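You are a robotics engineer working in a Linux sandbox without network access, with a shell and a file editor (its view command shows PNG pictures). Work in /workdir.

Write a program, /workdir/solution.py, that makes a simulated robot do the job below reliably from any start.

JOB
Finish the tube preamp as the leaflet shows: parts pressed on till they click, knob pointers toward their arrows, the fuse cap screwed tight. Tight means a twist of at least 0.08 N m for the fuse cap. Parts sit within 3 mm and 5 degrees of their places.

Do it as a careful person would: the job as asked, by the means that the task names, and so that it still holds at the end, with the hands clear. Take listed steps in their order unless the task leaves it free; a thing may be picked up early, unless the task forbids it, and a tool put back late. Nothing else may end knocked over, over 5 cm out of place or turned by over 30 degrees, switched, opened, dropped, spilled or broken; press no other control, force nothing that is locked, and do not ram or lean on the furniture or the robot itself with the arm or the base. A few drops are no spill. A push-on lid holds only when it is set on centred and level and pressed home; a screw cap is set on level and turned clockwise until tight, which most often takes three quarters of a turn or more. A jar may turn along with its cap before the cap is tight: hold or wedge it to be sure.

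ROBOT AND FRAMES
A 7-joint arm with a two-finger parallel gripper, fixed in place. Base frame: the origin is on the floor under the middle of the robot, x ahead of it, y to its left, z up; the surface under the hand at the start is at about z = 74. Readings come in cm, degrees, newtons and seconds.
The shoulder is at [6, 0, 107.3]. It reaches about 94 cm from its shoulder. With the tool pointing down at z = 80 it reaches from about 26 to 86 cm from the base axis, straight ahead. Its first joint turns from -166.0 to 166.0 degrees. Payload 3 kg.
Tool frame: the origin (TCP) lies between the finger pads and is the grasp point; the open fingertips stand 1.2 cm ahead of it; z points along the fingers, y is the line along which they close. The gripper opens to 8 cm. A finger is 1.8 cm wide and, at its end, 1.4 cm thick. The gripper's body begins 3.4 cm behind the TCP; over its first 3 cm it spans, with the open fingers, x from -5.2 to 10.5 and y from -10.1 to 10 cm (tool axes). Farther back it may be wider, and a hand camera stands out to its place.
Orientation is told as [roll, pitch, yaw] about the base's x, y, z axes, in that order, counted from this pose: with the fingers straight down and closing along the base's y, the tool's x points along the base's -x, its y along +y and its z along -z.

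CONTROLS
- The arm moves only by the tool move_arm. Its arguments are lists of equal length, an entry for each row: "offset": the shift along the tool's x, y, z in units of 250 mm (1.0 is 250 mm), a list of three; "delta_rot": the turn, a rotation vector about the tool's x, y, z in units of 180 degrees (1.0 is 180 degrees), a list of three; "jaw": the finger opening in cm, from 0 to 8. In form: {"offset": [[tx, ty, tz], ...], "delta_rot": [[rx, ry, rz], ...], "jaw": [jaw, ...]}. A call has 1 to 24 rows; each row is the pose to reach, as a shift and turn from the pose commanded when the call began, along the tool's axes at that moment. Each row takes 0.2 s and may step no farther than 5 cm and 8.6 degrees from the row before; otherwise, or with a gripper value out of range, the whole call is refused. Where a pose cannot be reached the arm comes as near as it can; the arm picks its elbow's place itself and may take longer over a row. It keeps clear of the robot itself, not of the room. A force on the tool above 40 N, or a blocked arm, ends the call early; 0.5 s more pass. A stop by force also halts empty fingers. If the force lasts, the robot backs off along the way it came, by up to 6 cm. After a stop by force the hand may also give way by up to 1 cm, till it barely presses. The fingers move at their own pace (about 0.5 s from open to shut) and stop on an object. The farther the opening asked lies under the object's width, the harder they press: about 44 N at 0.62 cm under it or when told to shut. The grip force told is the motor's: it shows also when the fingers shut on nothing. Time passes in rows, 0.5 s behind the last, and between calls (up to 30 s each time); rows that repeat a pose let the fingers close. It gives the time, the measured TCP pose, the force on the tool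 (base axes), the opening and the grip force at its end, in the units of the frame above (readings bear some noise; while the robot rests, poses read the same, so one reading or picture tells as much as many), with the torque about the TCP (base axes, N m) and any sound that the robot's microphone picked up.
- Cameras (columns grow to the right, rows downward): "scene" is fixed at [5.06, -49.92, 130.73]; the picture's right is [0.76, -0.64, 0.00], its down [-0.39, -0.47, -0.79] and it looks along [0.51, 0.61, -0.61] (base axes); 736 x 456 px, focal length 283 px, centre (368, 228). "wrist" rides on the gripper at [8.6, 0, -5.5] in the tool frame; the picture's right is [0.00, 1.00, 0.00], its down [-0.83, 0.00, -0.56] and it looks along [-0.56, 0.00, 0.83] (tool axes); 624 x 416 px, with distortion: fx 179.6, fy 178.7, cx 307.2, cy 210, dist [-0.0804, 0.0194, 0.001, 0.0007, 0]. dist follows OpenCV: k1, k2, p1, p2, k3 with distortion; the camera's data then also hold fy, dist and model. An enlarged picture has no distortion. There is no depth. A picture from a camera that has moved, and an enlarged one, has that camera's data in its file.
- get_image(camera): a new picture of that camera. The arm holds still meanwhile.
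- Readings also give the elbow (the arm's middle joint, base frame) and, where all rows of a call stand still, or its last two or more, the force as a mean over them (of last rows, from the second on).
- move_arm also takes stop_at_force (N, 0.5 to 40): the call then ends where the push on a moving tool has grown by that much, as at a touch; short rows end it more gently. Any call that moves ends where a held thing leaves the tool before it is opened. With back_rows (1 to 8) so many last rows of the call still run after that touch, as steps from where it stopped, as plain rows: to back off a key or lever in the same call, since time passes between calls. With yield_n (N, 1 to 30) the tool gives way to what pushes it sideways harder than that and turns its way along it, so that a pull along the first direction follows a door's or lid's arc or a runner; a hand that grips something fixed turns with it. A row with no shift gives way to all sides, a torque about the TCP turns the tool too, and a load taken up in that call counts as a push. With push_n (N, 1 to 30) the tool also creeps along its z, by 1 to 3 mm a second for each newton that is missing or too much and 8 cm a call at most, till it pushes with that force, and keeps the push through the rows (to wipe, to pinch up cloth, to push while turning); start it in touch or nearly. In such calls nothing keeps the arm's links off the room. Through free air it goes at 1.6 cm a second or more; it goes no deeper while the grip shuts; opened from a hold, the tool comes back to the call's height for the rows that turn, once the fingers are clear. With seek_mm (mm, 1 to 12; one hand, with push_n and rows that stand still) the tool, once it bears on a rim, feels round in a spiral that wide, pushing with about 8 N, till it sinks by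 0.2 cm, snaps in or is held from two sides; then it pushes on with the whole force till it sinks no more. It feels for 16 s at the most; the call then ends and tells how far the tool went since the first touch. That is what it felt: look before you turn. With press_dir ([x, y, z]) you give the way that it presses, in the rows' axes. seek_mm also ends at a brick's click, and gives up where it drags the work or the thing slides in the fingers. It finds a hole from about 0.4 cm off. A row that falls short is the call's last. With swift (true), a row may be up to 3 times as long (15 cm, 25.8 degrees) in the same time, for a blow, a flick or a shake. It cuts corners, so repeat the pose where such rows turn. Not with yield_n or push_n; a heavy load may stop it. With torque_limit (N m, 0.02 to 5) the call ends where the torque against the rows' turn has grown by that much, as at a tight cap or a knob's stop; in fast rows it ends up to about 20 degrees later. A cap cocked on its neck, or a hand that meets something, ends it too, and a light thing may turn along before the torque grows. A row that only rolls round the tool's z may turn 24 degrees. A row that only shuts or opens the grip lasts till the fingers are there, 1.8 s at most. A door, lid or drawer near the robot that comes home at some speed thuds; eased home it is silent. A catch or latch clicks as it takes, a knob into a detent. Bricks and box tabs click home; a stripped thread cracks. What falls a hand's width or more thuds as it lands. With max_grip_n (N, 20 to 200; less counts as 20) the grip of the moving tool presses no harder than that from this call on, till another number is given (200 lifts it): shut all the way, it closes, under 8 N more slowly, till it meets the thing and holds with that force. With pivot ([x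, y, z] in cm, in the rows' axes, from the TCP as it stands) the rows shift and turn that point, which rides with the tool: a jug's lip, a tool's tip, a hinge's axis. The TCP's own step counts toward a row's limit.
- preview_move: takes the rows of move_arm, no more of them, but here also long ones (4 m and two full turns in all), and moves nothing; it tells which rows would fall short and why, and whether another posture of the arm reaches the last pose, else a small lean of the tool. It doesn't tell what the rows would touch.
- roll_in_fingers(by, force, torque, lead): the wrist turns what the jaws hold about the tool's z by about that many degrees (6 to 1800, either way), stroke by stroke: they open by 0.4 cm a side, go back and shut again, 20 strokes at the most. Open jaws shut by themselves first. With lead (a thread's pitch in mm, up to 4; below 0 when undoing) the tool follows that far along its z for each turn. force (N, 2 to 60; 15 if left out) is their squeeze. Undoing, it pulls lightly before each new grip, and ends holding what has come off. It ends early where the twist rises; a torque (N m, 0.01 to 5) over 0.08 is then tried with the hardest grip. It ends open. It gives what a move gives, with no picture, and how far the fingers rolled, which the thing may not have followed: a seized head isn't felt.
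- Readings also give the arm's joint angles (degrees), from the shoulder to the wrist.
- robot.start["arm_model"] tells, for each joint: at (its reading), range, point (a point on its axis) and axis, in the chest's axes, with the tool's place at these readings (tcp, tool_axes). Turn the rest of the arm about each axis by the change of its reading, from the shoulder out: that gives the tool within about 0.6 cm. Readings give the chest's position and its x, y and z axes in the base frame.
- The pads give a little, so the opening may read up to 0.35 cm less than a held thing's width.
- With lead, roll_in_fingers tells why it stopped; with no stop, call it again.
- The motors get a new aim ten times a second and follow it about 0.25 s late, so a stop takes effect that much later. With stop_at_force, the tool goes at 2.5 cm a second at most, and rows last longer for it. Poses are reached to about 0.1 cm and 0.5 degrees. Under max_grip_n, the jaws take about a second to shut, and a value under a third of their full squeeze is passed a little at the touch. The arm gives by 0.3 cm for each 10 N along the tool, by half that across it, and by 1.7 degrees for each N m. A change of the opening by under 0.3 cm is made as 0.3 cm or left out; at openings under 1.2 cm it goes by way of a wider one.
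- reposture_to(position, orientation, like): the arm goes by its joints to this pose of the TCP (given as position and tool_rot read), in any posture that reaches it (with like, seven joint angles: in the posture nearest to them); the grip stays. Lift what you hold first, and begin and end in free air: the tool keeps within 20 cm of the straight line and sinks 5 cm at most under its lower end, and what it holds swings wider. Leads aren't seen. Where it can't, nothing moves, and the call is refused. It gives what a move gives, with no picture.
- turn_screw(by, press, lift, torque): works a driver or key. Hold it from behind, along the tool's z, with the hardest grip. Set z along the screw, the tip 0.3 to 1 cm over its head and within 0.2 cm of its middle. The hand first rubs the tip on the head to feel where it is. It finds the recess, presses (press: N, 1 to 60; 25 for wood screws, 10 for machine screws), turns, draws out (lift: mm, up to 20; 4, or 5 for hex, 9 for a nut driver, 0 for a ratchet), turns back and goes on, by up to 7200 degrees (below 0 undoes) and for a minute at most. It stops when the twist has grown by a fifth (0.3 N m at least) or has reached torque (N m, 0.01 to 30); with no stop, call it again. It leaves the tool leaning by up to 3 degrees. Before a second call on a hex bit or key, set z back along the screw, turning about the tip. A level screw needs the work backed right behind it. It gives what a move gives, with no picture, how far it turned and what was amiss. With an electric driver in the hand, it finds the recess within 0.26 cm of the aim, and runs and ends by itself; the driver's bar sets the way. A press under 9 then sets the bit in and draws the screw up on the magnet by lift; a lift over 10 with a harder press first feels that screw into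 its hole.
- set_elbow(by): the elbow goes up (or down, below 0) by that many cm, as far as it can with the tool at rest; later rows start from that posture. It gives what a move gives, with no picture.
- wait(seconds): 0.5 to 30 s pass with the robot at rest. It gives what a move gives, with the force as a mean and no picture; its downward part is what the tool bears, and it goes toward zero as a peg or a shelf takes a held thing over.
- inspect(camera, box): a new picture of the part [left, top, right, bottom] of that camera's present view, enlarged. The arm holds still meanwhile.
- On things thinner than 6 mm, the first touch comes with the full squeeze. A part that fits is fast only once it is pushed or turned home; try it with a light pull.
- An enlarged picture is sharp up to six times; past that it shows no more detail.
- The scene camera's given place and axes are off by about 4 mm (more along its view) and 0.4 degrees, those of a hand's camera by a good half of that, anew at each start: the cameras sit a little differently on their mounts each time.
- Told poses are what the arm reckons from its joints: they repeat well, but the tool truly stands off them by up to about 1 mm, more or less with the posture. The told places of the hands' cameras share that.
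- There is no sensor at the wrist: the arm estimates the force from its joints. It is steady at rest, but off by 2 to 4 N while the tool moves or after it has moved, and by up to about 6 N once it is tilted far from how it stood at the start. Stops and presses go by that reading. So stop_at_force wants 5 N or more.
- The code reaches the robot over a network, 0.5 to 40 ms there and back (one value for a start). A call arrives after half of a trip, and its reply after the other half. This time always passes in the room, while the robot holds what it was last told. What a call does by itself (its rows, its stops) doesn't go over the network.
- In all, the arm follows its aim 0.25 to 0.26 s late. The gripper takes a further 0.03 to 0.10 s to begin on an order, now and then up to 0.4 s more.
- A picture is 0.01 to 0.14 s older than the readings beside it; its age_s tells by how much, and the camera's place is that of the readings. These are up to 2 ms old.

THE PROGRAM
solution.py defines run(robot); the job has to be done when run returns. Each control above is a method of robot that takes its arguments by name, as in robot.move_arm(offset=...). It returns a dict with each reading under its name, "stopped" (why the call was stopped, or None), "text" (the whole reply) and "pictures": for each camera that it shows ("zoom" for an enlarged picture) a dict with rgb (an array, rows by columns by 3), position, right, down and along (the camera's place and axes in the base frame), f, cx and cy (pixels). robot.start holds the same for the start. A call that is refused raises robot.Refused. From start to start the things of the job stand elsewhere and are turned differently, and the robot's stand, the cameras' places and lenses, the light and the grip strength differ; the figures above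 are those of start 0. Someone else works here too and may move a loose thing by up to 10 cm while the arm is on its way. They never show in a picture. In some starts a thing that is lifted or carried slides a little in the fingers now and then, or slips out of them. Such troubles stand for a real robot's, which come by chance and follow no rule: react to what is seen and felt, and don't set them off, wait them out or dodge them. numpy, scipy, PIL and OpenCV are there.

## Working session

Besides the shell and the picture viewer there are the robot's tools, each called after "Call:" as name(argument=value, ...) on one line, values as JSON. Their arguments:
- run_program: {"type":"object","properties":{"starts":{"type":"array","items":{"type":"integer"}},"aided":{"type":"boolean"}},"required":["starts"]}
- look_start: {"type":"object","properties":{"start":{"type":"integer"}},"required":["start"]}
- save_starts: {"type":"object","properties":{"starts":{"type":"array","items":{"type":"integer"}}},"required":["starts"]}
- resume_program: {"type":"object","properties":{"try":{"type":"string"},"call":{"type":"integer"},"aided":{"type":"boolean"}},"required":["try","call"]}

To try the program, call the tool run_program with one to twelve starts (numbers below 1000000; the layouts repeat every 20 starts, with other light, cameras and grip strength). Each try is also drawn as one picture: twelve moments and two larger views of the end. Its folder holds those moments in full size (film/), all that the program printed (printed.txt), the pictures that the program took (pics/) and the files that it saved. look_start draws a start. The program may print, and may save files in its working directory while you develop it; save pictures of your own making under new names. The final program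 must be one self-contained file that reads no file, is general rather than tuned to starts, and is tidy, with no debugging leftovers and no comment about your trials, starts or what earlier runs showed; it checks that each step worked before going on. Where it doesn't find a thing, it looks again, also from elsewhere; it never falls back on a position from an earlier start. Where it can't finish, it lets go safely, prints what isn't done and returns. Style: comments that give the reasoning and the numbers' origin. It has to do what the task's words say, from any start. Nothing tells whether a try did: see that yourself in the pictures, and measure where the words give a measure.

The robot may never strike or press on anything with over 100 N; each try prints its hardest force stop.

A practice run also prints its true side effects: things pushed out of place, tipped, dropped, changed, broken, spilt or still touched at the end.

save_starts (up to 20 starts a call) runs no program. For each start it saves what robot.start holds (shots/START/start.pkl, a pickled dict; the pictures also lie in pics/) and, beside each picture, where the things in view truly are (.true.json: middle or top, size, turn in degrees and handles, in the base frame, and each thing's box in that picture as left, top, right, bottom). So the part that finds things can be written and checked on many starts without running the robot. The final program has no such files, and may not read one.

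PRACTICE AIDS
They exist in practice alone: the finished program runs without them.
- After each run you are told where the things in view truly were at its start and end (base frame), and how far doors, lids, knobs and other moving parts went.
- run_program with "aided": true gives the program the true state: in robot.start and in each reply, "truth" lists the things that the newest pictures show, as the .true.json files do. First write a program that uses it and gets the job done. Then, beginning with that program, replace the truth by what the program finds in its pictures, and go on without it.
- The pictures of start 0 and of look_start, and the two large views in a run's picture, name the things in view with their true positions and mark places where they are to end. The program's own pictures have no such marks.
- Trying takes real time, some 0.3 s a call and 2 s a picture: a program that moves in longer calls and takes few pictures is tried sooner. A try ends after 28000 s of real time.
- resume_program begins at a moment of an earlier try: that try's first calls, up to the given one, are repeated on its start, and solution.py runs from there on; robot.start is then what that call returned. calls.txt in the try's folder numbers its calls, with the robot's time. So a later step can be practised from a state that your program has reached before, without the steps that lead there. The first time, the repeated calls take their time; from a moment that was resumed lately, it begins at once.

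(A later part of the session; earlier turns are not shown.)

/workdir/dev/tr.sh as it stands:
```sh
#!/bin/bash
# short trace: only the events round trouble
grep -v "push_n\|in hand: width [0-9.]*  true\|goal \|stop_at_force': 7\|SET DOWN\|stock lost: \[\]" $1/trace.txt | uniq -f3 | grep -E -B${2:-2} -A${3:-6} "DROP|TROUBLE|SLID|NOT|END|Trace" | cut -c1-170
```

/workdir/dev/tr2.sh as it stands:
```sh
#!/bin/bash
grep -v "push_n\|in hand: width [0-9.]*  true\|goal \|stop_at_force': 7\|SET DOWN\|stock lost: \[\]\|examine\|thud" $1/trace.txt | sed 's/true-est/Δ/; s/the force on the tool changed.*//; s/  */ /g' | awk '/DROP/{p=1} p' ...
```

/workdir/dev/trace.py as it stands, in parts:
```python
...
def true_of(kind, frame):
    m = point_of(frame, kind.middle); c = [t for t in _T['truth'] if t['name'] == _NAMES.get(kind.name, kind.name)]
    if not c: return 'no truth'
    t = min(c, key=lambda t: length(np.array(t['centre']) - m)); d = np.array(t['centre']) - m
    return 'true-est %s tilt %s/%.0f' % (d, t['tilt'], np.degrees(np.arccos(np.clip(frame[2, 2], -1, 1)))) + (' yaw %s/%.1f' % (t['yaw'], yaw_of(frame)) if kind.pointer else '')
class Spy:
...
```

View /workdir/runs/030_start55/film.png

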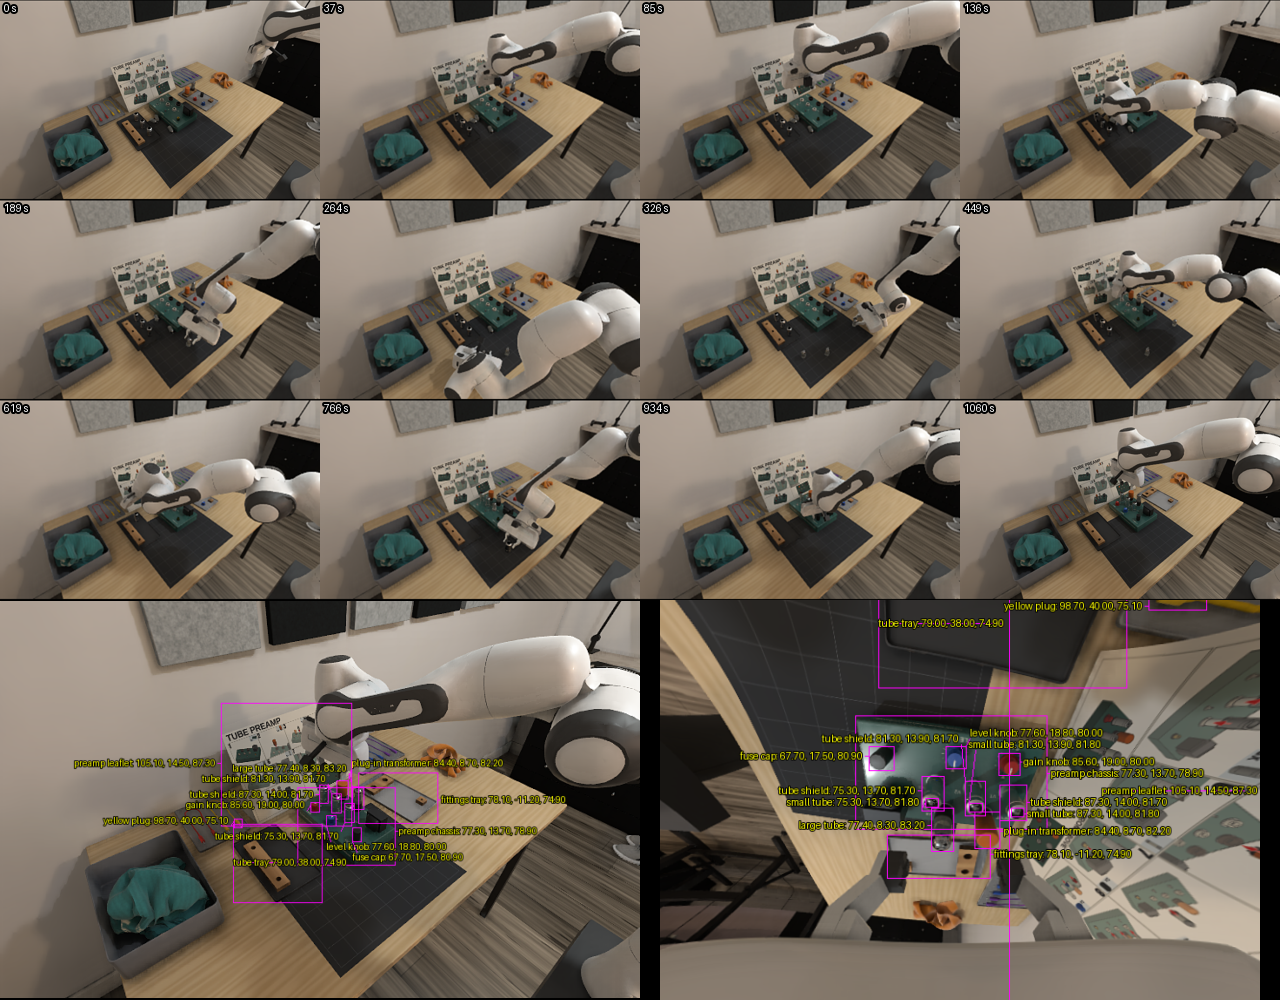

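Call:
run_program(starts=[44,45,47,48,49,50,51,52,53,56,58,59], aided=true)

```text
start 44: the program ran to its end; ended at 923 s after 595 calls; force stops 0; side effects: none; picture: runs/031_start44/film.png
truly, at the start (base frame, cm): preamp chassis middle [55.0, 43.3, 78.9], turned 58.0 degrees; small tube middle [44.7, 47.1, 75.1], turned -22.0 degrees; small tube middle [40.3, 76.7, 75.0], turned 51.0 degrees; small tube middle [49.7, 61.8, 75.1], turned -50.0 degrees; tube shield middle [33.0, 54.0, 77.2], turned -45.0 degrees; tube shield middle [38.0, 58.9, 77.2], turned -45.0 degrees; tube shield middle [42.9, 63.9, 77.2], turned -45.0 degrees; large tube middle [78.7, 30.2, 78.9], turned -42.0 degrees; plug-in transformer middle [73.8, 34.6, 77.9], turned -42.0 degrees; gain knob middle [68.8, 29.0, 75.5], turned -42.0 degrees; level knob middle [64.1, 23.8, 75.5], turned -42.0 degrees; fuse cap middle [73.0, 23.9, 76.1], turned -42.0 degrees
truly, at the end (base frame, cm): preamp chassis middle [55.0, 43.3, 78.9], turned 58.0 degrees; small tube middle [49.7, 34.8, 81.8], turned 98.0 degrees; small tube middle [52.9, 39.9, 81.8], turned 158.0 degrees; small tube middle [56.1, 45.0, 81.8], turned -104.0 degrees; tube shield middle [49.7, 34.8, 81.7], turned 13.0 degrees; tube shield middle [56.1, 45.0, 81.7], turned -47.0 degrees; tube shield middle [52.9, 39.9, 81.7], turned 28.0 degrees; large tube middle [50.4, 46.1, 83.2], turned -142.0 degrees; plug-in transformer middle [46.9, 40.1, 82.2], turned -146.0 degrees; gain knob middle [54.7, 33.4, 80.0], turned 58.0 degrees; level knob middle [59.0, 40.2, 80.0], turned 58.0 degrees; fuse cap middle [63.4, 49.2, 80.9], turned 165.0 degrees; fittings tray middle [71.1, 26.9, 74.9], turned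 -42.0 degrees; preamp leaflet middle [74.6, 64.2, 87.3], turned -45.0 degrees; tube tray middle [36.1, 61.5, 74.9], turned -45.0 degrees; yellow plug middle [48.5, 76.8, 75.1], turned -45.0 degrees
The preamp is finished.

start 45: the program ran to its end; ended at 1023 s after 648 calls; force stops 0; side effects: none; picture: runs/031_start45/film.png
truly, at the start (base frame, cm): preamp chassis middle [63.8, 17.4, 78.9], turned 32.0 degrees; small tube middle [62.7, 47.5, 75.5], turned 0.0 degrees; small tube middle [85.3, 36.3, 76.1], turned 130.0 degrees; small tube middle [70.0, 32.7, 75.0], turned -82.0 degrees; tube shield middle [66.5, 39.8, 77.2], turned -90.0 degrees; tube shield middle [73.5, 39.8, 77.2], turned -90.0 degrees; tube shield middle [80.5, 39.8, 77.2], turned -90.0 degrees; large tube middle [80.5, -9.9, 78.9], turned -91.0 degrees; plug-in transformer middle [80.6, -3.3, 77.9], turned -91.0 degrees; gain knob middle [73.1, -3.1, 75.5], turned -91.0 degrees; level knob middle [66.1, -2.9, 75.5], turned -91.0 degrees; fuse cap middle [72.0, -9.7, 76.1], turned -91.0 degrees
truly, at the end (base frame, cm): preamp chassis middle [63.8, 17.3, 78.9], turned 31.0 degrees; small tube middle [65.5, 18.3, 81.8], turned -94.0 degrees; small tube middle [55.2, 12.1, 81.8], turned 107.0 degrees; small tube middle [60.4, 15.2, 81.8], turned 104.0 degrees; tube shield middle [55.2, 12.1, 81.7], turned -134.0 degrees; tube shield middle [60.4, 15.2, 81.7], turned -94.0 degrees; tube shield middle [65.5, 18.3, 81.7], turned 71.0 degrees; large tube middle [61.0, 21.9, 83.2], turned 6.0 degrees; plug-in transformer middle [55.1, 18.1, 82.2], turned -23.0 degrees; gain knob middle [59.1, 8.6, 80.0], turned 32.0 degrees; level knob middle [65.9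, 12.7, 80.0], turned 32.0 degrees; fuse cap middle [74.0, 18.7, 80.9], turned -149.0 degrees; fittings tray middle [73.1, -6.4, 74.9], turned -91.0 degrees; preamp leaflet middle [101.5, 19.3, 87.3], turned -89.0 degrees; tube tray middle [74.0, 43.0, 74.9], turned -90.0 degrees
Trying again: the transformer slipped out of the fingers.
The preamp is finished.

start 47: the program ran to its end; ended at 834 s after 549 calls; force stops 0; side effects: none; picture: runs/031_start47/film.png
truly, at the start (base frame, cm): preamp chassis middle [66.3, 17.9, 78.9], turned -1.0 degrees; fuse middle [54.5, -10.1, 76.1], turned -91.0 degrees; small tube middle [56.5, 46.5, 77.8], turned -90.0 degrees; small tube middle [75.7, 37.4, 76.0], turned 101.0 degrees; small tube middle [65.4, 57.9, 75.1], turned 101.0 degrees; tube shield middle [56.5, 39.8, 77.2], turned -90.0 degrees; tube shield middle [63.5, 39.8, 77.2], turned -90.0 degrees; tube shield middle [70.5, 39.8, 77.2], turned -90.0 degrees; large tube middle [70.4, -10.4, 78.9], turned -91.0 degrees; plug-in transformer middle [70.6, -3.8, 77.9], turned -91.0 degrees; gain knob middle [63.1, -3.7, 75.5], turned -91.0 degrees; level knob middle [56.1, -3.5, 75.5], turned -91.0 degrees; fuse cap middle [62.0, -10.3, 76.1], turned -91.0 degrees; tube tray middle [64.0, 43.0, 74.9], turned -90.0 degrees
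truly, at the end (base frame, cm): preamp chassis middle [66.3, 17.9, 78.9], turned -1.0 degrees; small tube middle [68.3, 17.9, 81.8], turned 49.0 degrees; small tube middle [56.3, 18.1, 81.8], turned 92.0 degrees; small tube middle [62.3, 18.0, 81.8], turned 118.0 degrees; tube shield middle [56.3, 18.1, 81.7], turned 128.0 degrees; tube shield middle [62.3, 18.0, 81.7], turned -31.0 degrees; tube shield middle [68.3, 17.9, 81.7], turned 59.0 degrees; large tube middle [66.4, 23.3, 83.2], turned -75.0 degrees; plug-in transformer middle [59.4, 23.2, 82.2], turned -166.0 degrees; gain knob middle [57.7, 13.0, 80.0], turned -1.0 degrees; level knob middle [65.7, 12.9, 80.0], turned -1.0 degrees; fuse cap middle [75.7, 13.8, 80.9], turned -95.0 degrees; preamp leaflet middle [92.3, 18.8, 87.3], turned -92.0 degrees; fittings tray middle [63.0, -6.9, 74.9], turned -91.0 degrees; tube tray middle [64.0, 43.0, 74.9], turned -90.0 degrees; green patch lead middle [93.4, -10.0, 74.8]
The preamp is finished.

start 48: the program ran to its end; ended at 1100 s after 712 calls; force stops 0; side effects: none; picture: runs/031_start48/film.png
truly, at the start (base frame, cm): preamp chassis middle [59.2, 34.6, 78.9], turned -165.0 degrees; small tube middle [34.4, 47.6, 75.5], turned 50.0 degrees; small tube middle [38.1, 67.8, 75.1], turned -40.0 degrees; small tube middle [55.2, 50.3, 75.1], turned -78.0 degrees; tube shield middle [40.1, 46.9, 77.2], turned -45.0 degrees; tube shield middle [45.0, 51.8, 77.2], turned -45.0 degrees; tube shield middle [50.0, 56.8, 77.2], turned -45.0 degrees; large tube middle [84.8, 21.6, 78.9], turned -46.0 degrees; plug-in transformer middle [80.2, 26.4, 77.9], turned -46.0 degrees; gain knob middle [74.8, 21.1, 75.5], turned -46.0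 degrees; level knob middle [69.8, 16.2, 75.5], turned -46.0 degrees; fuse cap middle [78.7, 15.7, 76.1], turned -46.0 degrees; fittings tray middle [77.1, 18.8, 74.9], turned -46.0 degrees
truly, at the end (base frame, cm): preamp chassis middle [59.2, 34.6, 78.9], turned -165.0 degrees; small tube middle [63.1, 35.6, 81.8], turned -91.0 degrees; small tube middle [57.2, 34.0, 81.8], turned -9.0 degrees; small tube middle [68.8, 37.2, 81.8], turned 28.0 degrees; tube shield middle [68.8, 37.2, 81.7], turned 155.0 degrees; tube shield middle [63.1, 35.6, 81.7], turned 165.0 degrees; tube shield middle [57.3, 34.0, 81.7], turned -28.0 degrees; large tube middle [60.6, 29.4, 83.2], turned 76.0 degrees; plug-in transformer middle [67.3, 31.4, 82.2], turned -40.0 degrees; gain knob middle [66.1, 41.6, 80.0], turned -164.0 degrees; level knob middle [58.4, 39.5, 80.0], turned -166.0 degrees; fuse cap middle [49.0, 35.9, 80.9], turned 142.0 degrees; preamp leaflet middle [80.0, 57.6, 87.3], turned -48.0 degrees; tube tray middle [43.1, 54.4, 74.9], turned -45.0 degrees; fittings tray middle [77.1, 18.8, 74.9], turned -46.0 degrees; yellow plug middle [55.6, 69.8, 75.1], turned -45.0 degrees
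Trying again: the fingers did not get hold of the small tube.
Trying again: the shield did not go home.
The preamp is finished.

start 49: the program ran to its end; ended at 1072 s after 734 calls; force stops 0; side effects: none; picture: runs/031_start49/film.png
truly, at the start (base frame, cm): preamp chassis middle [56.8, 7.3, 78.9], turned -21.0 degrees; small tube middle [54.7, 39.5, 75.9], turned -90.0 degrees; small tube middle [58.1, 46.8, 75.1], turned -80.0 degrees; small tube middle [73.8, 39.1, 75.9], turned -117.0 degrees; tube shield middle [56.5, 29.8, 77.2], turned -90.0 degrees; tube shield middle [63.5, 29.8, 77.2], turned -90.0 degrees; tube shield middle [70.5, 29.8, 77.2], turned -90.0 degrees; large tube middle [70.9, -20.5, 78.9], turned -92.0 degrees; plug-in transformer middle [71.1, -13.9, 77.9], turned -92.0 degrees; gain knob middle [63.6, -13.7, 75.5], turned -92.0 degrees; level knob middle [56.6, -13.5, 75.5], turned -92.0 degrees; fuse cap middle [62.4, -20.3, 76.1], turned -92.0 degrees
truly, at the end (base frame, cm): preamp chassis middle [56.8, 7.3, 78.9], turned -21.0 degrees; small tube middle [47.5, 10.9, 81.8], turned 109.0 degrees; small tube middle [58.7, 6.6, 81.8], turned 86.0 degrees; small tube middle [53.1, 8.7, 81.8], turned -31.0 degrees; tube shield middle [47.5, 10.9, 81.7], turned 80.0 degrees; tube shield middle [58.7, 6.6, 81.7], turned -171.0 degrees; tube shield middle [53.1, 8.7, 81.7], turned -50.0 degrees; large tube middle [58.7, 12.3, 83.2], turned -66.0 degrees; plug-in transformer middle [52.1, 14.6, 82.2], turned 154.0 degrees; gain knob middle [47.1, 5.7, 80.0], turned -21.0 degrees; level knob middle [54.5, 2.8, 80.0], turned -22.0 degrees; fuse cap middle [64.2, 0.1, 80.9], turned -17.0 degrees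; fittings tray middle [63.5, -16.9, 74.9], turned -92.0 degrees; preamp leaflet middle [91.3, 9.5, 87.3], turned -87.0 degrees; tube tray middle [64.0, 33.0, 74.9], turned -90.0 degrees; green plug middle [83.7, -18.0, 75.1], turned -90.0 degrees
Trying again: the small tube slipped out of the fingers.
Trying again: the fuse cap was not as it had been seen.
The preamp is finished.

start 50: the program ran to its end; ended at 997 s after 658 calls; force stops 0; side effects: none; picture: runs/031_start50/film.png
truly, at the start (base frame, cm): preamp chassis middle [61.6, 17.8, 78.9], turned 114.0 degrees; small tube middle [57.5, 49.0, 76.1], turned -59.0 degrees; small tube middle [79.5, 47.1, 75.5], turned 170.0 degrees; small tube middle [50.7, 42.1, 75.1], turned -41.0 degrees; tube shield middle [61.5, 39.8, 77.2], turned -90.0 degrees; tube shield middle [68.5, 39.8, 77.2], turned -90.0 degrees; tube shield middle [75.5, 39.8, 77.2], turned -90.0 degrees; large tube middle [76.5, -10.4, 78.9], turned -90.0 degrees; plug-in transformer middle [76.5, -3.8, 77.9], turned -90.0 degrees; gain knob middle [69.0, -3.8, 75.5], turned -90.0 degrees; level knob middle [62.0, -3.8, 75.5], turned -90.0 degrees; fuse cap middle [68.0, -10.4, 76.1], turned -90.0 degrees
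truly, at the end (base frame, cm): preamp chassis middle [61.7, 17.8, 78.9], turned 114.0 degrees; small tube middle [63.3, 14.2, 81.8], turned 109.0 degrees; small tube middle [65.8, 8.7, 81.8], turned -106.0 degrees; small tube middle [60.8, 19.6, 81.8], turned 89.0 degrees; tube shield middle [60.9, 19.6, 81.7], turned -1.0 degrees; tube shield middle [63.3, 14.2, 81.7], turned -96.0 degrees; tube shield middle [65.8, 8.7, 81.7], turned 104.0 degrees; large tube middle [56.8, 15.6, 83.2], turned -180.0 degrees; plug-in transformer middle [59.8, 9.3, 82.2], turned -41.0 degrees; gain knob middle [69.7, 12.1, 80.0], turned 115.0 degrees; level knob middle [66.4, 19.4, 80.0], turned 114.0 degrees; fuse cap middle [61.4, 28.1, 80.9], turned 39.0 degrees; preamp leaflet middle [96.7, 18.0, 87.3], turned -89.0 degrees; tube tray middle [69.0, 43.0, 74.9], turned -90.0 degrees; fittings tray middle [69.0, -7.0, 74.9], turned -90.0 degrees; yellow plug middle [88.7, 45.0, 75.1], turned -90.0 degrees
Trying again: the fingers did not get hold of the small tube.
Trying again: no grip can be had on the small tube.
The preamp is finished.

start 51: the program ran to its end; ended at 1017 s after 632 calls; force stops 0; side effects: none; picture: runs/031_start51/film.png
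truly, at the start (base frame, cm): preamp chassis middle [70.4, 2.4, 78.9], turned 23.0 degrees; small tube middle [77.4, 21.5, 76.0], turned 87.0 degrees; small tube middle [85.4, 33.7, 76.0], turned -110.0 degrees; small tube middle [72.8, 18.9, 75.6], turned -31.0 degrees; tube shield middle [66.5, 24.8, 77.2], turned -90.0 degrees; tube shield middle [73.5, 24.8, 77.2], turned -90.0 degrees; tube shield middle [80.5, 24.8, 77.2], turned -90.0 degrees; large tube middle [81.4, -25.0, 78.9], turned -93.0 degrees; plug-in transformer middle [81.8, -18.4, 77.9], turned -93.0 degrees; gain knob middle [74.3, -18.0, 75.5], turned -93.0 degrees; level knob middle [67.3, -17.7, 75.5], turned -93.0 degrees; fuse cap middle [72.9, -24.6, 76.1], turned -93.0 degrees
truly, at the end (base frame, cm): preamp chassis middle [70.4, 2.4, 78.9], turned 23.0 degrees; small tube middle [66.7, 0.8, 81.8], turned -100.0 degrees; small tube middle [61.2, -1.6, 81.8], turned -90.0 degrees; small tube middle [72.2, 3.1, 81.8], turned 25.0 degrees; tube shield middle [72.2, 3.1, 81.7], turned 68.0 degrees; tube shield middle [61.2, -1.6, 81.7], turned 54.0 degrees; tube shield middle [66.7, 0.8, 81.7], turned -81.0 degrees; large tube middle [68.2, 7.3, 83.2], turned -97.0 degrees; plug-in transformer middle [61.9, 4.4, 82.2], turned 48.0 degrees; gain knob middle [64.6, -5.6, 80.0], turned 23.0 degrees; level knob middle [71.9, -2.4, 80.0], turned 23.0 degrees; fuse cap middle [80.7, 2.5, 80.9], turned 149.0 degrees; fittings tray middle [74.1, -21.3, 74.9], turned -93.0 degrees; preamp leaflet middle [103.4, 3.3, 87.3], turned -91.0 degrees; green plug middle [93.6, -23.0, 75.1], turned -90.0 degrees; tube tray middle [73.8, 27.7, 74.9], turned -91.0 degrees
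The preamp is finished.

start 52: the program ran to its end; ended at 906 s after 597 calls; force stops 0; side effects: none; picture: runs/031_start52/film.png
truly, at the start (base frame, cm): preamp chassis middle [33.9, 48.3, 78.9], turned 26.0 degrees; small tube middle [19.3, 62.9, 75.8], turned 65.0 degrees; small tube middle [19.3, 81.0, 75.1], turned 124.0 degrees; small tube middle [32.3, 80.4, 75.5], turned -138.0 degrees; tube shield middle [22.4, 64.6, 77.2], turned -45.0 degrees; tube shield middle [27.4, 69.5, 77.2], turned -45.0 degrees; tube shield middle [32.3, 74.5, 77.2], turned -45.0 degrees; large tube middle [68.5, 39.7, 78.9], turned -45.0 degrees; plug-in transformer middle [63.8, 44.3, 77.9], turned -45.0 degrees; gain knob middle [58.5, 39.0, 75.5], turned -45.0 degrees; level knob middle [53.6, 34.1, 75.5], turned -45.0 degrees; fuse cap middle [62.5, 33.7, 76.1], turned -45.0 degrees
truly, at the end (base frame, cm): preamp chassis middle [33.9, 48.3, 78.9], turned 26.0 degrees; small tube middle [24.9, 44.0, 81.8], turned 49.0 degrees; small tube middle [30.3, 46.6, 81.8], turned -9.0 degrees; small tube middle [35.7, 49.2, 81.8], turned 168.0 degrees; tube shield middle [30.3, 46.6, 81.7], turned -123.0 degrees; tube shield middle [35.7, 49.2, 81.7], turned 86.0 degrees; tube shield middle [24.9, 44.0, 81.7], turned -169.0 degrees; large tube middle [31.6, 53.2, 83.2], turned -138.0 degrees; plug-in transformer middle [25.4, 50.0, 82.2], turned 61.0 degrees; gain knob middle [28.4, 40.1, 80.0], turned 26.0 degrees; level knob middle [35.6, 43.6, 80.0], turned 25.0 degrees; fuse cap middle [44.2, 48.8, 80.9], turned -35.0 degrees; fittings tray middle [60.8, 36.8, 74.9], turned -45.0 degrees; tube tray middle [25.4, 72.1, 74.9], turned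 -45.0 degrees; preamp leaflet middle [61.9, 74.8, 87.3], turned -40.0 degrees
The preamp is finished.

start 53: the program ran to its end; ended at 994 s after 615 calls; force stops 0; side effects: none; picture: runs/031_start53/film.png
truly, at the start (base frame, cm): preamp chassis middle [71.0, 2.8, 78.9], turned -102.0 degrees; small tube middle [75.1, 41.8, 75.1], turned 130.0 degrees; small tube middle [64.0, 19.7, 75.8], turned -114.0 degrees; small tube middle [76.9, 23.0, 75.5], turned 122.0 degrees; tube shield middle [61.5, 24.8, 77.2], turned -90.0 degrees; tube shield middle [68.5, 24.8, 77.2], turned -90.0 degrees; tube shield middle [75.4, 24.9, 77.2], turned -90.0 degrees; large tube middle [76.5, -25.4, 78.9], turned -90.0 degrees; plug-in transformer middle [76.5, -18.8, 77.9], turned -90.0 degrees; gain knob middle [69.0, -18.8, 75.5], turned -90.0 degrees; level knob middle [62.0, -18.8, 75.5], turned -90.0 degrees; fuse cap middle [68.0, -25.4, 76.1], turned -90.0 degrees
truly, at the end (base frame, cm): preamp chassis middle [71.0, 2.8, 78.9], turned -102.0 degrees; small tube middle [70.5, 0.8, 81.8], turned 12.0 degrees; small tube middle [73.1, 12.5, 81.8], turned 88.0 degrees; small tube middle [71.8, 6.7, 81.8], turned -158.0 degrees; tube shield middle [71.8, 6.7, 81.7], turned -27.0 degrees; tube shield middle [70.5, 0.8, 81.7], turned -118.0 degrees; tube shield middle [73.1, 12.5, 81.7], turned 32.0 degrees; large tube middle [76.3, 1.6, 83.2], turned 53.0 degrees; plug-in transformer middle [77.6, 8.5, 82.2], turned 53.0 degrees; gain knob middle [67.9, 12.2, 80.0], turned -103.0 degrees; level knob middle [66.2, 4.3, 80.0], turned -103.0 degrees; fuse cap middle [65.0, -5.6, 80.9], turned -77.0 degrees; tube tray middle [69.0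, 28.0, 74.9], turned -90.0 degrees; preamp leaflet middle [97.6, 4.1, 87.3], turned -90.0 degrees; fittings tray middle [69.0, -22.0, 74.9], turned -90.0 degrees; yellow plug middle [88.7, 30.0, 75.1], turned -90.0 degrees
The preamp is finished.

start 56: the program ran to its end; ended at 986 s after 615 calls; force stops 0; side effects: none; picture: runs/031_start56/film.png
truly, at the start (base frame, cm): preamp chassis middle [64.2, 3.4, 78.9], turned 92.0 degrees; small tube middle [53.0, 32.5, 75.5], turned 0.0 degrees; small tube middle [74.0, 33.9, 75.9], turned -148.0 degrees; small tube middle [74.4, 25.5, 75.8], turned 116.0 degrees; tube shield middle [56.5, 24.8, 77.2], turned -90.0 degrees; tube shield middle [63.5, 24.8, 77.2], turned -90.0 degrees; tube shield middle [70.5, 24.8, 77.2], turned -90.0 degrees; large tube middle [71.5, -25.4, 78.9], turned -90.0 degrees; plug-in transformer middle [71.5, -18.8, 77.9], turned -90.0 degrees; gain knob middle [64.0, -18.8, 75.5], turned -90.0 degrees; level knob middle [57.0, -18.8, 75.5], turned -90.0 degrees; fuse cap middle [63.0, -25.4, 76.1], turned -90.0 degrees
truly, at the end (base frame, cm): preamp chassis middle [64.1, 3.5, 78.9], turned 92.0 degrees; small tube middle [64.3, -0.5, 81.8], turned 142.0 degrees; small tube middle [64.1, 5.4, 81.8], turned 176.0 degrees; small tube middle [64.5, -6.5, 81.8], turned -18.0 degrees; tube shield middle [64.5, -6.5, 81.7], turned 142.0 degrees; tube shield middle [64.1, 5.4, 81.7], turned 172.0 degrees; tube shield middle [64.3, -0.5, 81.7], turned -133.0 degrees; large tube middle [58.8, 3.3, 83.2], turned 168.0 degrees; plug-in transformer middle [59.2, -3.7, 82.2], turned -52.0 degrees; gain knob middle [69.5, -4.9, 80.0], turned 92.0 degrees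; level knob middle [69.2, 3.1, 80.0], turned 92.0 degrees; fuse cap middle [67.8, 13.1, 80.9], turned -38.0 degrees; preamp leaflet middle [93.3, 2.5, 87.3], turned -89.0 degrees; fittings tray middle [64.0, -22.0, 74.9], turned -90.0 degrees; tube tray middle [64.0, 28.0, 74.9], turned -90.0 degrees; green plug middle [83.7, -23.0, 75.1], turned -90.0 degrees
The preamp is finished.

start 58: the program ran to its end; ended at 1009 s after 644 calls; force stops 0; side effects: none; picture: runs/031_start58/film.png
truly, at the start (base frame, cm): preamp chassis middle [41.0, 44.4, 78.9], turned -151.0 degrees; small tube middle [18.2, 67.1, 75.9], turned -45.0 degrees; small tube middle [34.7, 77.5, 75.5], turned -155.0 degrees; small tube middle [31.2, 70.8, 75.5], turned 120.0 degrees; tube shield middle [25.9, 61.0, 77.2], turned -45.0 degrees; tube shield middle [30.9, 66.0, 77.2], turned -45.0 degrees; tube shield middle [35.8, 70.9, 77.2], turned -45.0 degrees; large tube middle [70.6, 35.5, 78.9], turned -44.0 degrees; plug-in transformer middle [65.9, 40.1, 77.9], turned -44.0 degrees; gain knob middle [60.7, 34.7, 75.5], turned -44.0 degrees; level knob middle [55.8, 29.7, 75.5], turned -44.0 degrees; fuse cap middle [64.7, 29.4, 76.1], turned -44.0 degrees; fittings tray middle [63.0, 32.5, 74.9], turned -44.0 degrees
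truly, at the end (base frame, cm): preamp chassis middle [41.0, 44.4, 78.9], turned -151.0 degrees; small tube middle [44.5, 46.3, 81.8], turned 3.0 degrees; small tube middle [39.2, 43.4, 81.8], turned 38.0 degrees; small tube middle [49.7, 49.2, 81.8], turned -121.0 degrees; tube shield middle [44.5, 46.3, 81.7], turned 54.0 degrees; tube shield middle [39.2, 43.4, 81.7], turned 59.0 degrees; tube shield middle [49.7, 49.2, 81.7], turned 104.0 degrees; large tube middle [43.6, 39.6, 83.2], turned -5.0 degrees; plug-in transformer middle [49.6, 43.2, 82.2], turned 14.0 degrees; gain knob middle [46.0, 52.9, 80.0], turned -150.0 degrees; level knob middle [39.0, 49.0, 80.0], turned -151.0 degrees; fuse cap middle [30.7, 43.2, 80.9], turned -35.0 degrees; tube tray middle [29.0, 68.6, 74.9], turned -45.0 degrees; preamp leaflet middle [66.1, 70.2, 87.3], turned -48.0 degrees; fittings tray middle [63.0, 32.5, 74.9], turned -44.0 degrees; yellow plug middle [41.5, 83.9, 75.1], turned -45.0 degrees
Trying again: the shield is not fast.
The preamp is finished.

start 59: the program ran to its end; ended at 1079 s after 645 calls; force stops 0; side effects: none; picture: runs/031_start59/film.png
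truly, at the start (base frame, cm): preamp chassis middle [49.3, 38.4, 78.9], turned -36.0 degrees; small tube middle [43.7, 62.0, 75.5], turned 115.0 degrees; small tube middle [50.5, 66.0, 75.8], turned 76.0 degrees; small tube middle [32.7, 42.9, 75.0], turned 87.0 degrees; tube shield middle [33.0, 54.0, 77.2], turned -45.0 degrees; tube shield middle [38.0, 58.9, 77.2], turned -45.0 degrees; tube shield middle [42.8, 64.1, 77.2], turned -46.0 degrees; large tube middle [78.9, 29.8, 78.9], turned -45.0 degrees; plug-in transformer middle [74.3, 34.5, 77.9], turned -45.0 degrees; gain knob middle [69.0, 29.2, 75.5], turned -45.0 degrees; level knob middle [64.0, 24.2, 75.5], turned -45.0 degrees; fuse cap middle [72.9, 23.8, 76.1], turned -45.0 degrees
truly, at the end (base frame, cm): preamp chassis middle [49.3, 38.4, 78.9], turned -36.0 degrees; small tube middle [50.9, 37.3, 81.8], turned 108.0 degrees; small tube middle [46.0, 40.8, 81.8], turned 133.0 degrees; small tube middle [41.2, 44.3, 81.8], turned -22.0 degrees; tube shield middle [41.2, 44.3, 81.7], turned -51.0 degrees; tube shield middle [46.0, 40.8, 81.7], turned 174.0 degrees; tube shield middle [50.9, 37.2, 81.7], turned 22.0 degrees; large tube middle [52.4, 42.8, 83.2], turned -115.0 degrees; plug-in transformer middle [46.6, 46.7, 82.2], turned 59.0 degrees; gain knob middle [39.5, 39.3, 80.0], turned -36.0 degrees; level knob middle [45.9, 34.7, 80.0], turned -36.0 degrees; fuse cap middle [54.6, 29.6, 80.9], turned 39.0 degrees; fittings tray middle [71.2, 26.9, 74.9], turned -45.0 degrees; tube tray middle [36.1, 61.5, 74.9], turned -45.0 degrees; preamp leaflet middle [74.5, 64.0, 87.3], turned -45.0 degrees
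Trying again: the fingers did not get hold of the small tube.
The preamp is finished.
```

```bash
cd /workdir; cp -r src /tmp/src_031
echo == 58; grep -B14 -A22 "TROUBLE" runs/031_start58/trace.txt | sed 's/true-est/Δ/; s/the force on the tool changed.*//; s/  */ /g' | cut -c1-170; echo == 48;  grep -B16 -A8 "TROUBLE the shield" runs/031_start48/trace.txt | sed 's/true-est/Δ/; s/the force on the tool changed.*//; s/  */ /g'| cut -c1-170
```

```text
== 58
 . 388 {'push_n': 9} [39.23, 43.54, 83.02] foot 79.30 F [-1.49, -2.82, 9.03] w 2.0 
 . 389 {'push_n': 16} [39.2, 43.52, 82.92] foot 79.20 F [-2.83, -3.75, 15.13] w 2.0 snap 
[c393 p56 t578] TAKE shield [36.15 57.36 76.78] lean 0 tilt 0 short 0.00 open 5.04 room 0.35
 refit shield True shift [-0.16 0.01 -0. ] turn 0.0 Δ [ 0.11 -0.08 -0.07] tilt 0/0
[c403 p57 t595] INSTALL (-10, 0)
 in hand: width 2.63 Δ [ 0.13 -0.02 -0.02] tilt 0/0
 . 413 {'push_n': 9} [49.77, 49.34, 85.34] foot 80.63 F [-0.54, -0.31, 1.26] w 2.63 
 . 414 {'push_n': 9} [49.81, 49.36, 84.55] foot 79.84 F [-2.42, -1.81, 5.31] w 2.63 
 . 415 {'push_n': 9} [49.81, 49.36, 84.54] foot 79.83 F [-3.97, -2.93, 8.9] w 2.63 
 . 416 {'push_n': 9, 'seek_mm': 4} [49.84, 49.37, 84.54] foot 79.83 F [-3.66, -3.0, 9.01] w 2.63 stopped in row 3: it sank and bears again, or is held from two sides; the
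 . 417 {'push_n': 9} [49.86, 49.39, 84.53] foot 79.82 F [-2.91, -4.36, 8.29] w 2.63 
 . 418 {'push_n': 9, 'seek_mm': 4} [49.85, 49.43, 84.5] foot 79.79 F [-2.23, -3.99, 8.3] w 2.63 stopped in row 3: it sank and bears again, or is held from two sides; the 
 . 419 {'push_n': 9} [49.85, 49.42, 84.5] foot 79.79 F [-2.8, -3.17, 8.26] w 2.63 snap 
 . 420 {'push_n': 9, 'seek_mm': 4} [49.66, 49.36, 83.77] foot 79.06 F [-1.07, -0.97, 7.66] w 2.63 stopped in row 3: it sank and bears again, or is held from two sides; th
[c424 p59 t626] TROUBLE the shield is not fast
 identify 0.69 2 [49.7 49.38 81.72] Δ [-0. -0.08 0.08] tilt 0/0
[c433 p61 t634] examine shield [49.72 49.33 81.71] True Δ [-0. -0.08 0.22] tilt 0/0
[c433 p61 t634] TAKE shield [49.7 49.38 81.58] lean 0 tilt 0 short 0.00 open 5.04 room 0.17
 refit shield True shift [-0. 0.12 0.01] turn 0.0 Δ [-0. -0.2 0.21] tilt 0/0
[c442 p62 t648] INSTALL (-10, 0)
 in hand: width 2.55 Δ [-0.08 -0.2 0.25] tilt 1/0
 . 454 {'push_n': 9} [49.76, 49.36, 84.74] foot 79.94 F [-0.57, -0.38, 0.91] w 2.55 
 . 455 {'push_n': 9} [49.8, 49.36, 83.77] foot 78.97 F [-2.19, -1.34, 4.31] w 2.55 
 . 456 {'push_n': 9} [49.78, 49.36, 83.57] foot 78.77 F [-0.56, -0.54, 7.18] w 2.55 
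 . 457 {'push_n': 16} [49.83, 49.41, 83.55] foot 78.75 F [-2.04, -2.17, 15.79] w 2.55 
 . 458 {'push_n': 20} [49.88, 49.42, 83.45] foot 78.65 F [0.27, -2.52, 19.55] w 2.55 snap 
[c462 p64 t674] TAKE shield [25.84 61.08 77.27] lean 0 tilt 0 short 0.00 open 5.04 room 0.35
 refit shield True shift [-0.03 0.01 -0. ] turn 0.0 Δ [ 0.09 -0.1 -0.07] tilt 0/0
[c471 p65 t686] INSTALL (-4, 0)
 in hand: width 2.55 Δ [ 0.06 -0.01 0.01] tilt 0/0
 . 481 {'push_n': 9} [44.52, 46.38, 84.91] foot 80.25 F [-0.35, -0.03, 1.16] w 2.55 
 . 482 {'push_n': 9} [44.51, 46.38, 83.7] foot 79.04 F [-0.48, 0.04, 1.64] w 2.55 
 . 483 {'push_n': 9} [44.54, 46.4, 83.69] foot 79.03 F [-1.84, -1.02, 8.29] w 2.55 
 . 484 {'push_n': 16} [44.55, 46.39, 83.67] foot 79.01 F [-2.15, -1.42, 15.57] w 2.55 
 . 485 {'push_n': 20} [44.51, 46.36, 83.61] foot 78.95 F [-4.47, -7.07, 19.86] w 2.55 snap 
[c489 p67 t713] TAKE shield [30.79 66.02 77.26] lean 0 tilt 0 short 0.00 open 5.04 room 0.35
 refit shield True shift [-0.01 0. -0. ] turn 0.0 Δ [ 0.12 -0.02 -0.06] tilt 0/0
== 48
 . 499 {'push_n': 9} [63.13, 35.61, 84.98] foot 80.22 F [-0.99, 0.13, 1.21] w 2.62 
 . 500 {'push_n': 9} [63.17, 35.56, 83.84] foot 79.08 F [-1.89, 0.15, 3.43] w 2.62 
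 . 501 {'push_n': 9} [63.19, 35.56, 83.83] foot 79.07 F [-3.69, -1.09, 9.17] w 2.62 
 . 502 {'push_n': 16} [63.2, 35.6, 83.82] foot 79.06 F [-4.36, -2.59, 15.35] w 2.62 
 . 503 {'push_n': 20} [63.11, 35.51, 83.74] foot 78.98 F [-5.94, -3.53, 19.5] w 2.62 snap 
[c507 p71 t730] TAKE shield [49.99 56.77 77.26] lean 0 tilt 0 short 0.00 open 5.04 room 0.35
 refit shield True shift [-0.08 0.03 -0. ] turn 0.0 Δ [ 0.09 0. -0.06] tilt 0/0
[c516 p72 t743] INSTALL (2, 0)
 in hand: width 2.55 Δ [ 0.1 -0.06 0.06] tilt 0/0
 . 527 {'push_n': 9} [57.43, 34.02, 84.49] foot 79.80 F [-0.21, 1.12, 1.46] w 2.55 
 . 528 {'push_n': 9} [57.45, 34.01, 84.49] foot 79.80 F [-3.59, 0.06, 8.83] w 2.55 
 . 529 {'push_n': 9, 'seek_mm': 4} [57.24, 33.82, 84.49] foot 79.80 F [-2.88, 0.97, 9.3] w 2.55 stopped in row 3: it sank and bears again, or is held from two sides; the 
 . 530 {'push_n': 9} [57.26, 33.81, 84.49] foot 79.80 F [-2.16, 1.02, 8.01] w 2.55 
 . 531 {'push_n': 9, 'seek_mm': 4} [57.11, 33.93, 84.5] foot 79.81 F [-0.11, 1.84, 9.36] w 2.55 stopped in row 3: it sank and bears again, or is held from two sides; the 
 . 532 {'push_n': 9} [57.12, 33.91, 84.49] foot 79.80 F [-3.04, -3.36, 8.38] w 2.55 
 . 533 {'push_n': 9, 'seek_mm': 4} [57.18, 34.02, 83.74] foot 79.05 F [-1.76, -0.4, 6.62] w 2.55 stopped in row 3: it sank and bears again, or is held from two sides; the
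[c535 p74 t777] TROUBLE the shield did not go home
[c535 p74 t777] SET DOWN upright [52.88 11.96 74. ]
 . 540 {'stop_at_force': 7} [52.93, 12.01, 78.65] foot 73.96 F [0.8, 0.9, 1.5] w 2.55 stopped in row 8: 
 identify 0.75 2 [52.96 11.98 76.72] Δ [ 0.04 0.02 -0.02] tilt 0/1
[c552 p76 t798] examine shield [52.89 12.01 76.78] True Δ [ 0.04 0.02 -0.08] tilt 0/0
[c552 p76 t798] TAKE shield [52.96 11.98 76.78] lean 0 tilt 0 short 0.00 open 5.04 room 0.35
 refit shield True shift [ 0.06 0.09 -0. ] turn 0.0 Δ [-0.02 -0.07 -0.07] tilt 0/0
[c561 p77 t814] INSTALL (2, 0)
 in hand: width 2.58 Δ [-0.1 0.06 -0.01] tilt 0/0
```

```bash
cd /workdir; for s in 49 50 59 45; do echo == $s; bash dev/tr.sh runs/031_start$s 2 6 | sed 's/true-est/Δ/; s/the force on the tool changed.*//; s/  */ /g' | cut -c1-150; done; grep -E "SLID|NOT|follow short|repost|refit .* False" runs/031*/trace.txt | sed 's/true-est/Δ/; s/runs.031_start//; s/trace.txt//; s/  */ /g' | cut -c1-170
```

```text
== 49
 . 214 {} [71.04, -13.45, 90.69] foot 89.83 F [1.6, -1.3, 0.9] w 0.0 stopped in row 13: the held thing left the tool; the commanded pose is now the me
 ! follow short stopped in row 13: the held thing left the tool; the commanded pose is now the measured one [ 1.2 31.7 -14.8 99.7 11. 50.4 -49.2] miss
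[c214 p40 t292] TROUBLE the small tube slipped out of the fingers
 identify 0.00 2 
[c222 p42 t301] examine small tube [ 71.03 -13.44 79.35] False 
[c222 p42 t301] scan [ 71.03 -13.44 79.35] 14
 identify 0.15 2 [ 74.82 -17.3 77.05] Δ [-19.92 10.9 -1.95] tilt 90/174
[c243 p47 t327] examine small tube [ 74.96 -15.88 75.37] False 
 identify 0.16 2 [ 74.85 -18.87 75.69] Δ [-19.95 12.47 -0.59] tilt 90/67
--
 identify 0.76 2 [ 56.95 -17.69 76.01] Δ [0.05 0.09 0.09] tilt 0/2
[c636 p97 t880] examine fuse cap [ 56.96 -17.69 76.06] True Δ [0.05 0.09 0.03] tilt 0/0
[c636 p97 t880] TROUBLE the fuse cap was not as it had been seen
[c636 p97 t880] TAKE fuse cap [ 56.95 -17.69 76.07] lean 0 tilt 0 short 0.00 open 4.62 room 0.35
 refit fuse cap True shift [-0. -0.01 -0. ] turn 0.0 Δ [0.05 0.1 0.03] tilt 0/0
[c645 p98 t894] INSTALL (9.5, -4)
 . 659 roll_in_fingers {'by': 700, 'force': 20, 'torque': 0.12, 'lead': 1.2} [64.29, 0.03, 82.36] foot 79.77 F [0.22, 0.21, 1.08] w 3.52 (700.0, [0.04
 . 660 roll_in_fingers {'by': 700, 'force': 20, 'torque': 0.12, 'lead': 1.2} [64.27, 0.07, 82.38] foot 79.79 F [3.79, 0.84, -0.19] w 3.52 the twist at
[c663 p100 t988] TAKE gain knob [ 63.57 -13.8 75.5 ] lean 0 tilt 0 short 0.00 open 4.30 room 0.35
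--
 refit level knob True shift [ 0.02 -0.03 -0. ] turn 0.0 Δ [-0.08 0.08 0. ] tilt 0/0 yaw -29.0/-29.3
 refit level knob True shift [ 0.02 -0.03 -0. ] turn 1.3 Δ [-0.08 0.08 0. ] tilt 0/0 yaw -22.0/-22.2
[c734 p110 t1072] END cpu 72
== 50
[c169 p35 t209] TAKE small tube [46.02 52.1 75.05] lean 65 tilt 25 short 0.81 open 3.51 room 0.29
 refit small tube True shift [-0.11 -0.07 -0.18] turn 1.3 Δ [0.08 0.06 0.23] tilt 90/91
[c179 p36 t225] TROUBLE the fingers did not get hold of the small tube
 identify 0.21 2 [44.2 50.08 77.12] Δ [-1.6 -2.18 -2.02] tilt 90/14
[c188 p38 t232] examine small tube [46.02 52.1 75.05] False 
[c188 p38 t232] scan [46.02 52.1 75.05] 14
 identify 0.66 2 [42.58 47.93 75.05] Δ [ 0.02 -0.03 0.05] tilt 90/90
[c211 p43 t261] examine small tube [42.6 47.92 74.99] True Δ [ 0.02 -0.03 0.05] tilt 90/90
[c211 p43 t261] TAKE small tube [42.58 47.93 75.05] lean 66 tilt 24 short 0.82 open 3.66 room 0.30
 refit small tube True shift [ 0.06 0.05 -0.05] turn 0.9 Δ [-0.04 -0.08 0.1 ] tilt 90/91
[c230 p44 t297] TROUBLE no grip can be had on the small tube
 identify 0.75 2 [79.54 47.16 75.5 ] Δ [-0.04 -0.06 -0. ] tilt 90/89
[c240 p46 t313] examine small tube [79.55 47.17 75.51] True Δ [-0.04 -0.06 -0. ] tilt 90/89
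[c240 p46 t313] TAKE shield [75.53 39.81 77.27] lean 10 tilt 10 short 0.00 open 5.04 room 0.35
 refit shield True shift [-0.04 -0.03 -0. ] turn 0.0 Δ [ 0.01 0.02 -0.07] tilt 0/0
[c259 p47 t353] TAKE small tube [79.54 47.16 75.5 ] ends tilt 36 short 1.05 open 7.08 room 0.07
 refit small tube True shift [ 0.03 -0.05 0.05] turn 1.1 Δ [-0.07 -0.01 -0.05] tilt 90/90
--
[c637 p87 t968] INSTALL (-0.5, -5)
 refit level knob True shift [ 0.09 -0.06 -0. ] turn 0.1 Δ [-0.11 -0.02 0. ] tilt 0/0 yaw 114.0/114.6
[c658 p90 t997] END cpu 60
== 59
[c133 p32 t180] TAKE small tube [14.1 42.14 75.05] lean 65 tilt 25 short 0.80 open 3.62 room 0.28
 refit small tube True shift [ 0.07 0.02 -0.07] turn 1.0 Δ [-0.07 0.03 0.12] tilt 90/90
[c143 p33 t197] TROUBLE the fingers did not get hold of the small tube
 identify 0.00 2 
[c153 p35 t208] examine small tube [14.1 42.14 75.05] False 
[c153 p35 t208] scan [14.1 42.14 75.05] 14
 identify 0.55 2 [10.18 36.46 74.96] Δ [0.02 0.04 0.14] tilt 90/90
[c177 p40 t241] examine small tube [11.16 37.21 76.82] True Δ [0.02 0.04 0.05] tilt 90/90
[c177 p40 t241] TAKE small tube [10.18 36.46 75.05] lean 65 tilt 25 short 0.79 open 3.28 room 0.27
--
 refit small tube True shift [-0.02 0. 0. ] turn 0.0 Δ [ 0.05 0.07 -0.05] tilt 0/0
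[c363 p57 t549] INSTALL (-4, 0)
 in hand: width 1.94 SLID [-0.05 -0.07 0.72] [-0.15 -0.53 -0. ] Δ [ 0.02 0.1 -0.08] tilt 1/0
[c396 p61 t613] TAKE small tube [30.51 28.96 76.65] lean 0 tilt 0 short 0.00 open 4.50 room 0.00
 refit small tube True shift [-0.03 0. 0. ] turn 0.0 Δ [ 0.02 0.04 -0.05] tilt 0/0
[c406 p62 t631] INSTALL (2, 0)
[c426 p64 t657] TAKE shield [33.01 53.92 77.26] lean 0 tilt 0 short 0.00 open 5.04 room 0.35
 refit shield True shift [-0.02 0.01 -0. ] turn 0.0 Δ [ 0.01 0.07 -0.06] tilt 0/0
[c436 p65 t676] INSTALL (-10, 0)
--
[c621 p85 t1050] INSTALL (-0.5, -5)
 refit level knob True shift [ 0.02 -0.02 -0. ] turn 0.5 Δ [-0.05 0.14 0. ] tilt 0/0 yaw -36.0/-35.1
[c645 p88 t1078] END cpu 44
== 45
 refit transformer True shift [-0.05 -0.01 0.01] turn 0.0 Δ [-0.06 0.07 -0.11] tilt 0/0
 . 293 {} [80.68, -3.36, 82.59] foot 77.38 F [0.0, 0.7, 0.0] w 0.0 stopped in row 6: the held thing left the tool; the commanded pose is now the measu
[c293 p45 t443] TROUBLE the transformer slipped out of the fingers
 identify 0.64 2 [80.7 -3.39 78.04] Δ [ 0. 0.09 -0.14] tilt 0/0
[c302 p47 t450] examine transformer [80.69 -3.4 79.9 ] True Δ [ 0. 0.09 -0.14] tilt 0/0
[c302 p47 t450] TAKE transformer [80.7 -3.39 78.04] lean 0 tilt 0 short 0.00 open 5.82 room 0.35
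 refit transformer True shift [ 0.03 -0.06 -0. ] turn 0.0 Δ [-0.03 0.14 -0.14] tilt 0/0
[c312 p48 t466] INSTALL (-7, 5.3)
[c335 p50 t498] TAKE large tube [80.49 -9.97 79.03] lean 0 tilt 0 short 0.00 open 5.58 room 0.35
--
[c624 p83 t991] INSTALL (-0.5, -5)
 refit level knob True shift [-0.05 -0.17 -0. ] turn 0.1 Δ [-0.11 -0.01 0. ] tilt 0/0 yaw 32.0/31.8
[c648 p86 t1023] END cpu 58
47/: in hand: width 2.59 SLID [ 0.04 -0.06 0.79] [-0.38 -0.8 -0. ] Δ [ 0.08 0.06 -0.04] tilt 1/1
48/: in hand: width 1.93 SLID [0.04 0.01 2.05] [-0.05 0.73 0. ] Δ [-0.02 -0.01 -0.02] tilt 1/1
48/: in hand: width 0.5 SLID [ 0.24 -0.01 0.26] [ 0.02 4.1 -0. ] Δ [0.21 0.1 0.21] tilt 0/4
49/: ! follow short stopped in row 13: the held thing left the tool; the commanded pose is now the measured one [ 1.2 31.7 -14.8 99.7 11. 50.4 -49.2] miss [-25.86 -20.59 
49/: refit fuse cap False shift [-0.04 -0.01 -0. ] turn 0.0 Δ [-5.32 2.76 0.02] tilt 0/0
59/: in hand: width 1.94 SLID [-0.05 -0.07 0.72] [-0.15 -0.53 -0. ] Δ [ 0.02 0.1 -0.08] tilt 1/0
```

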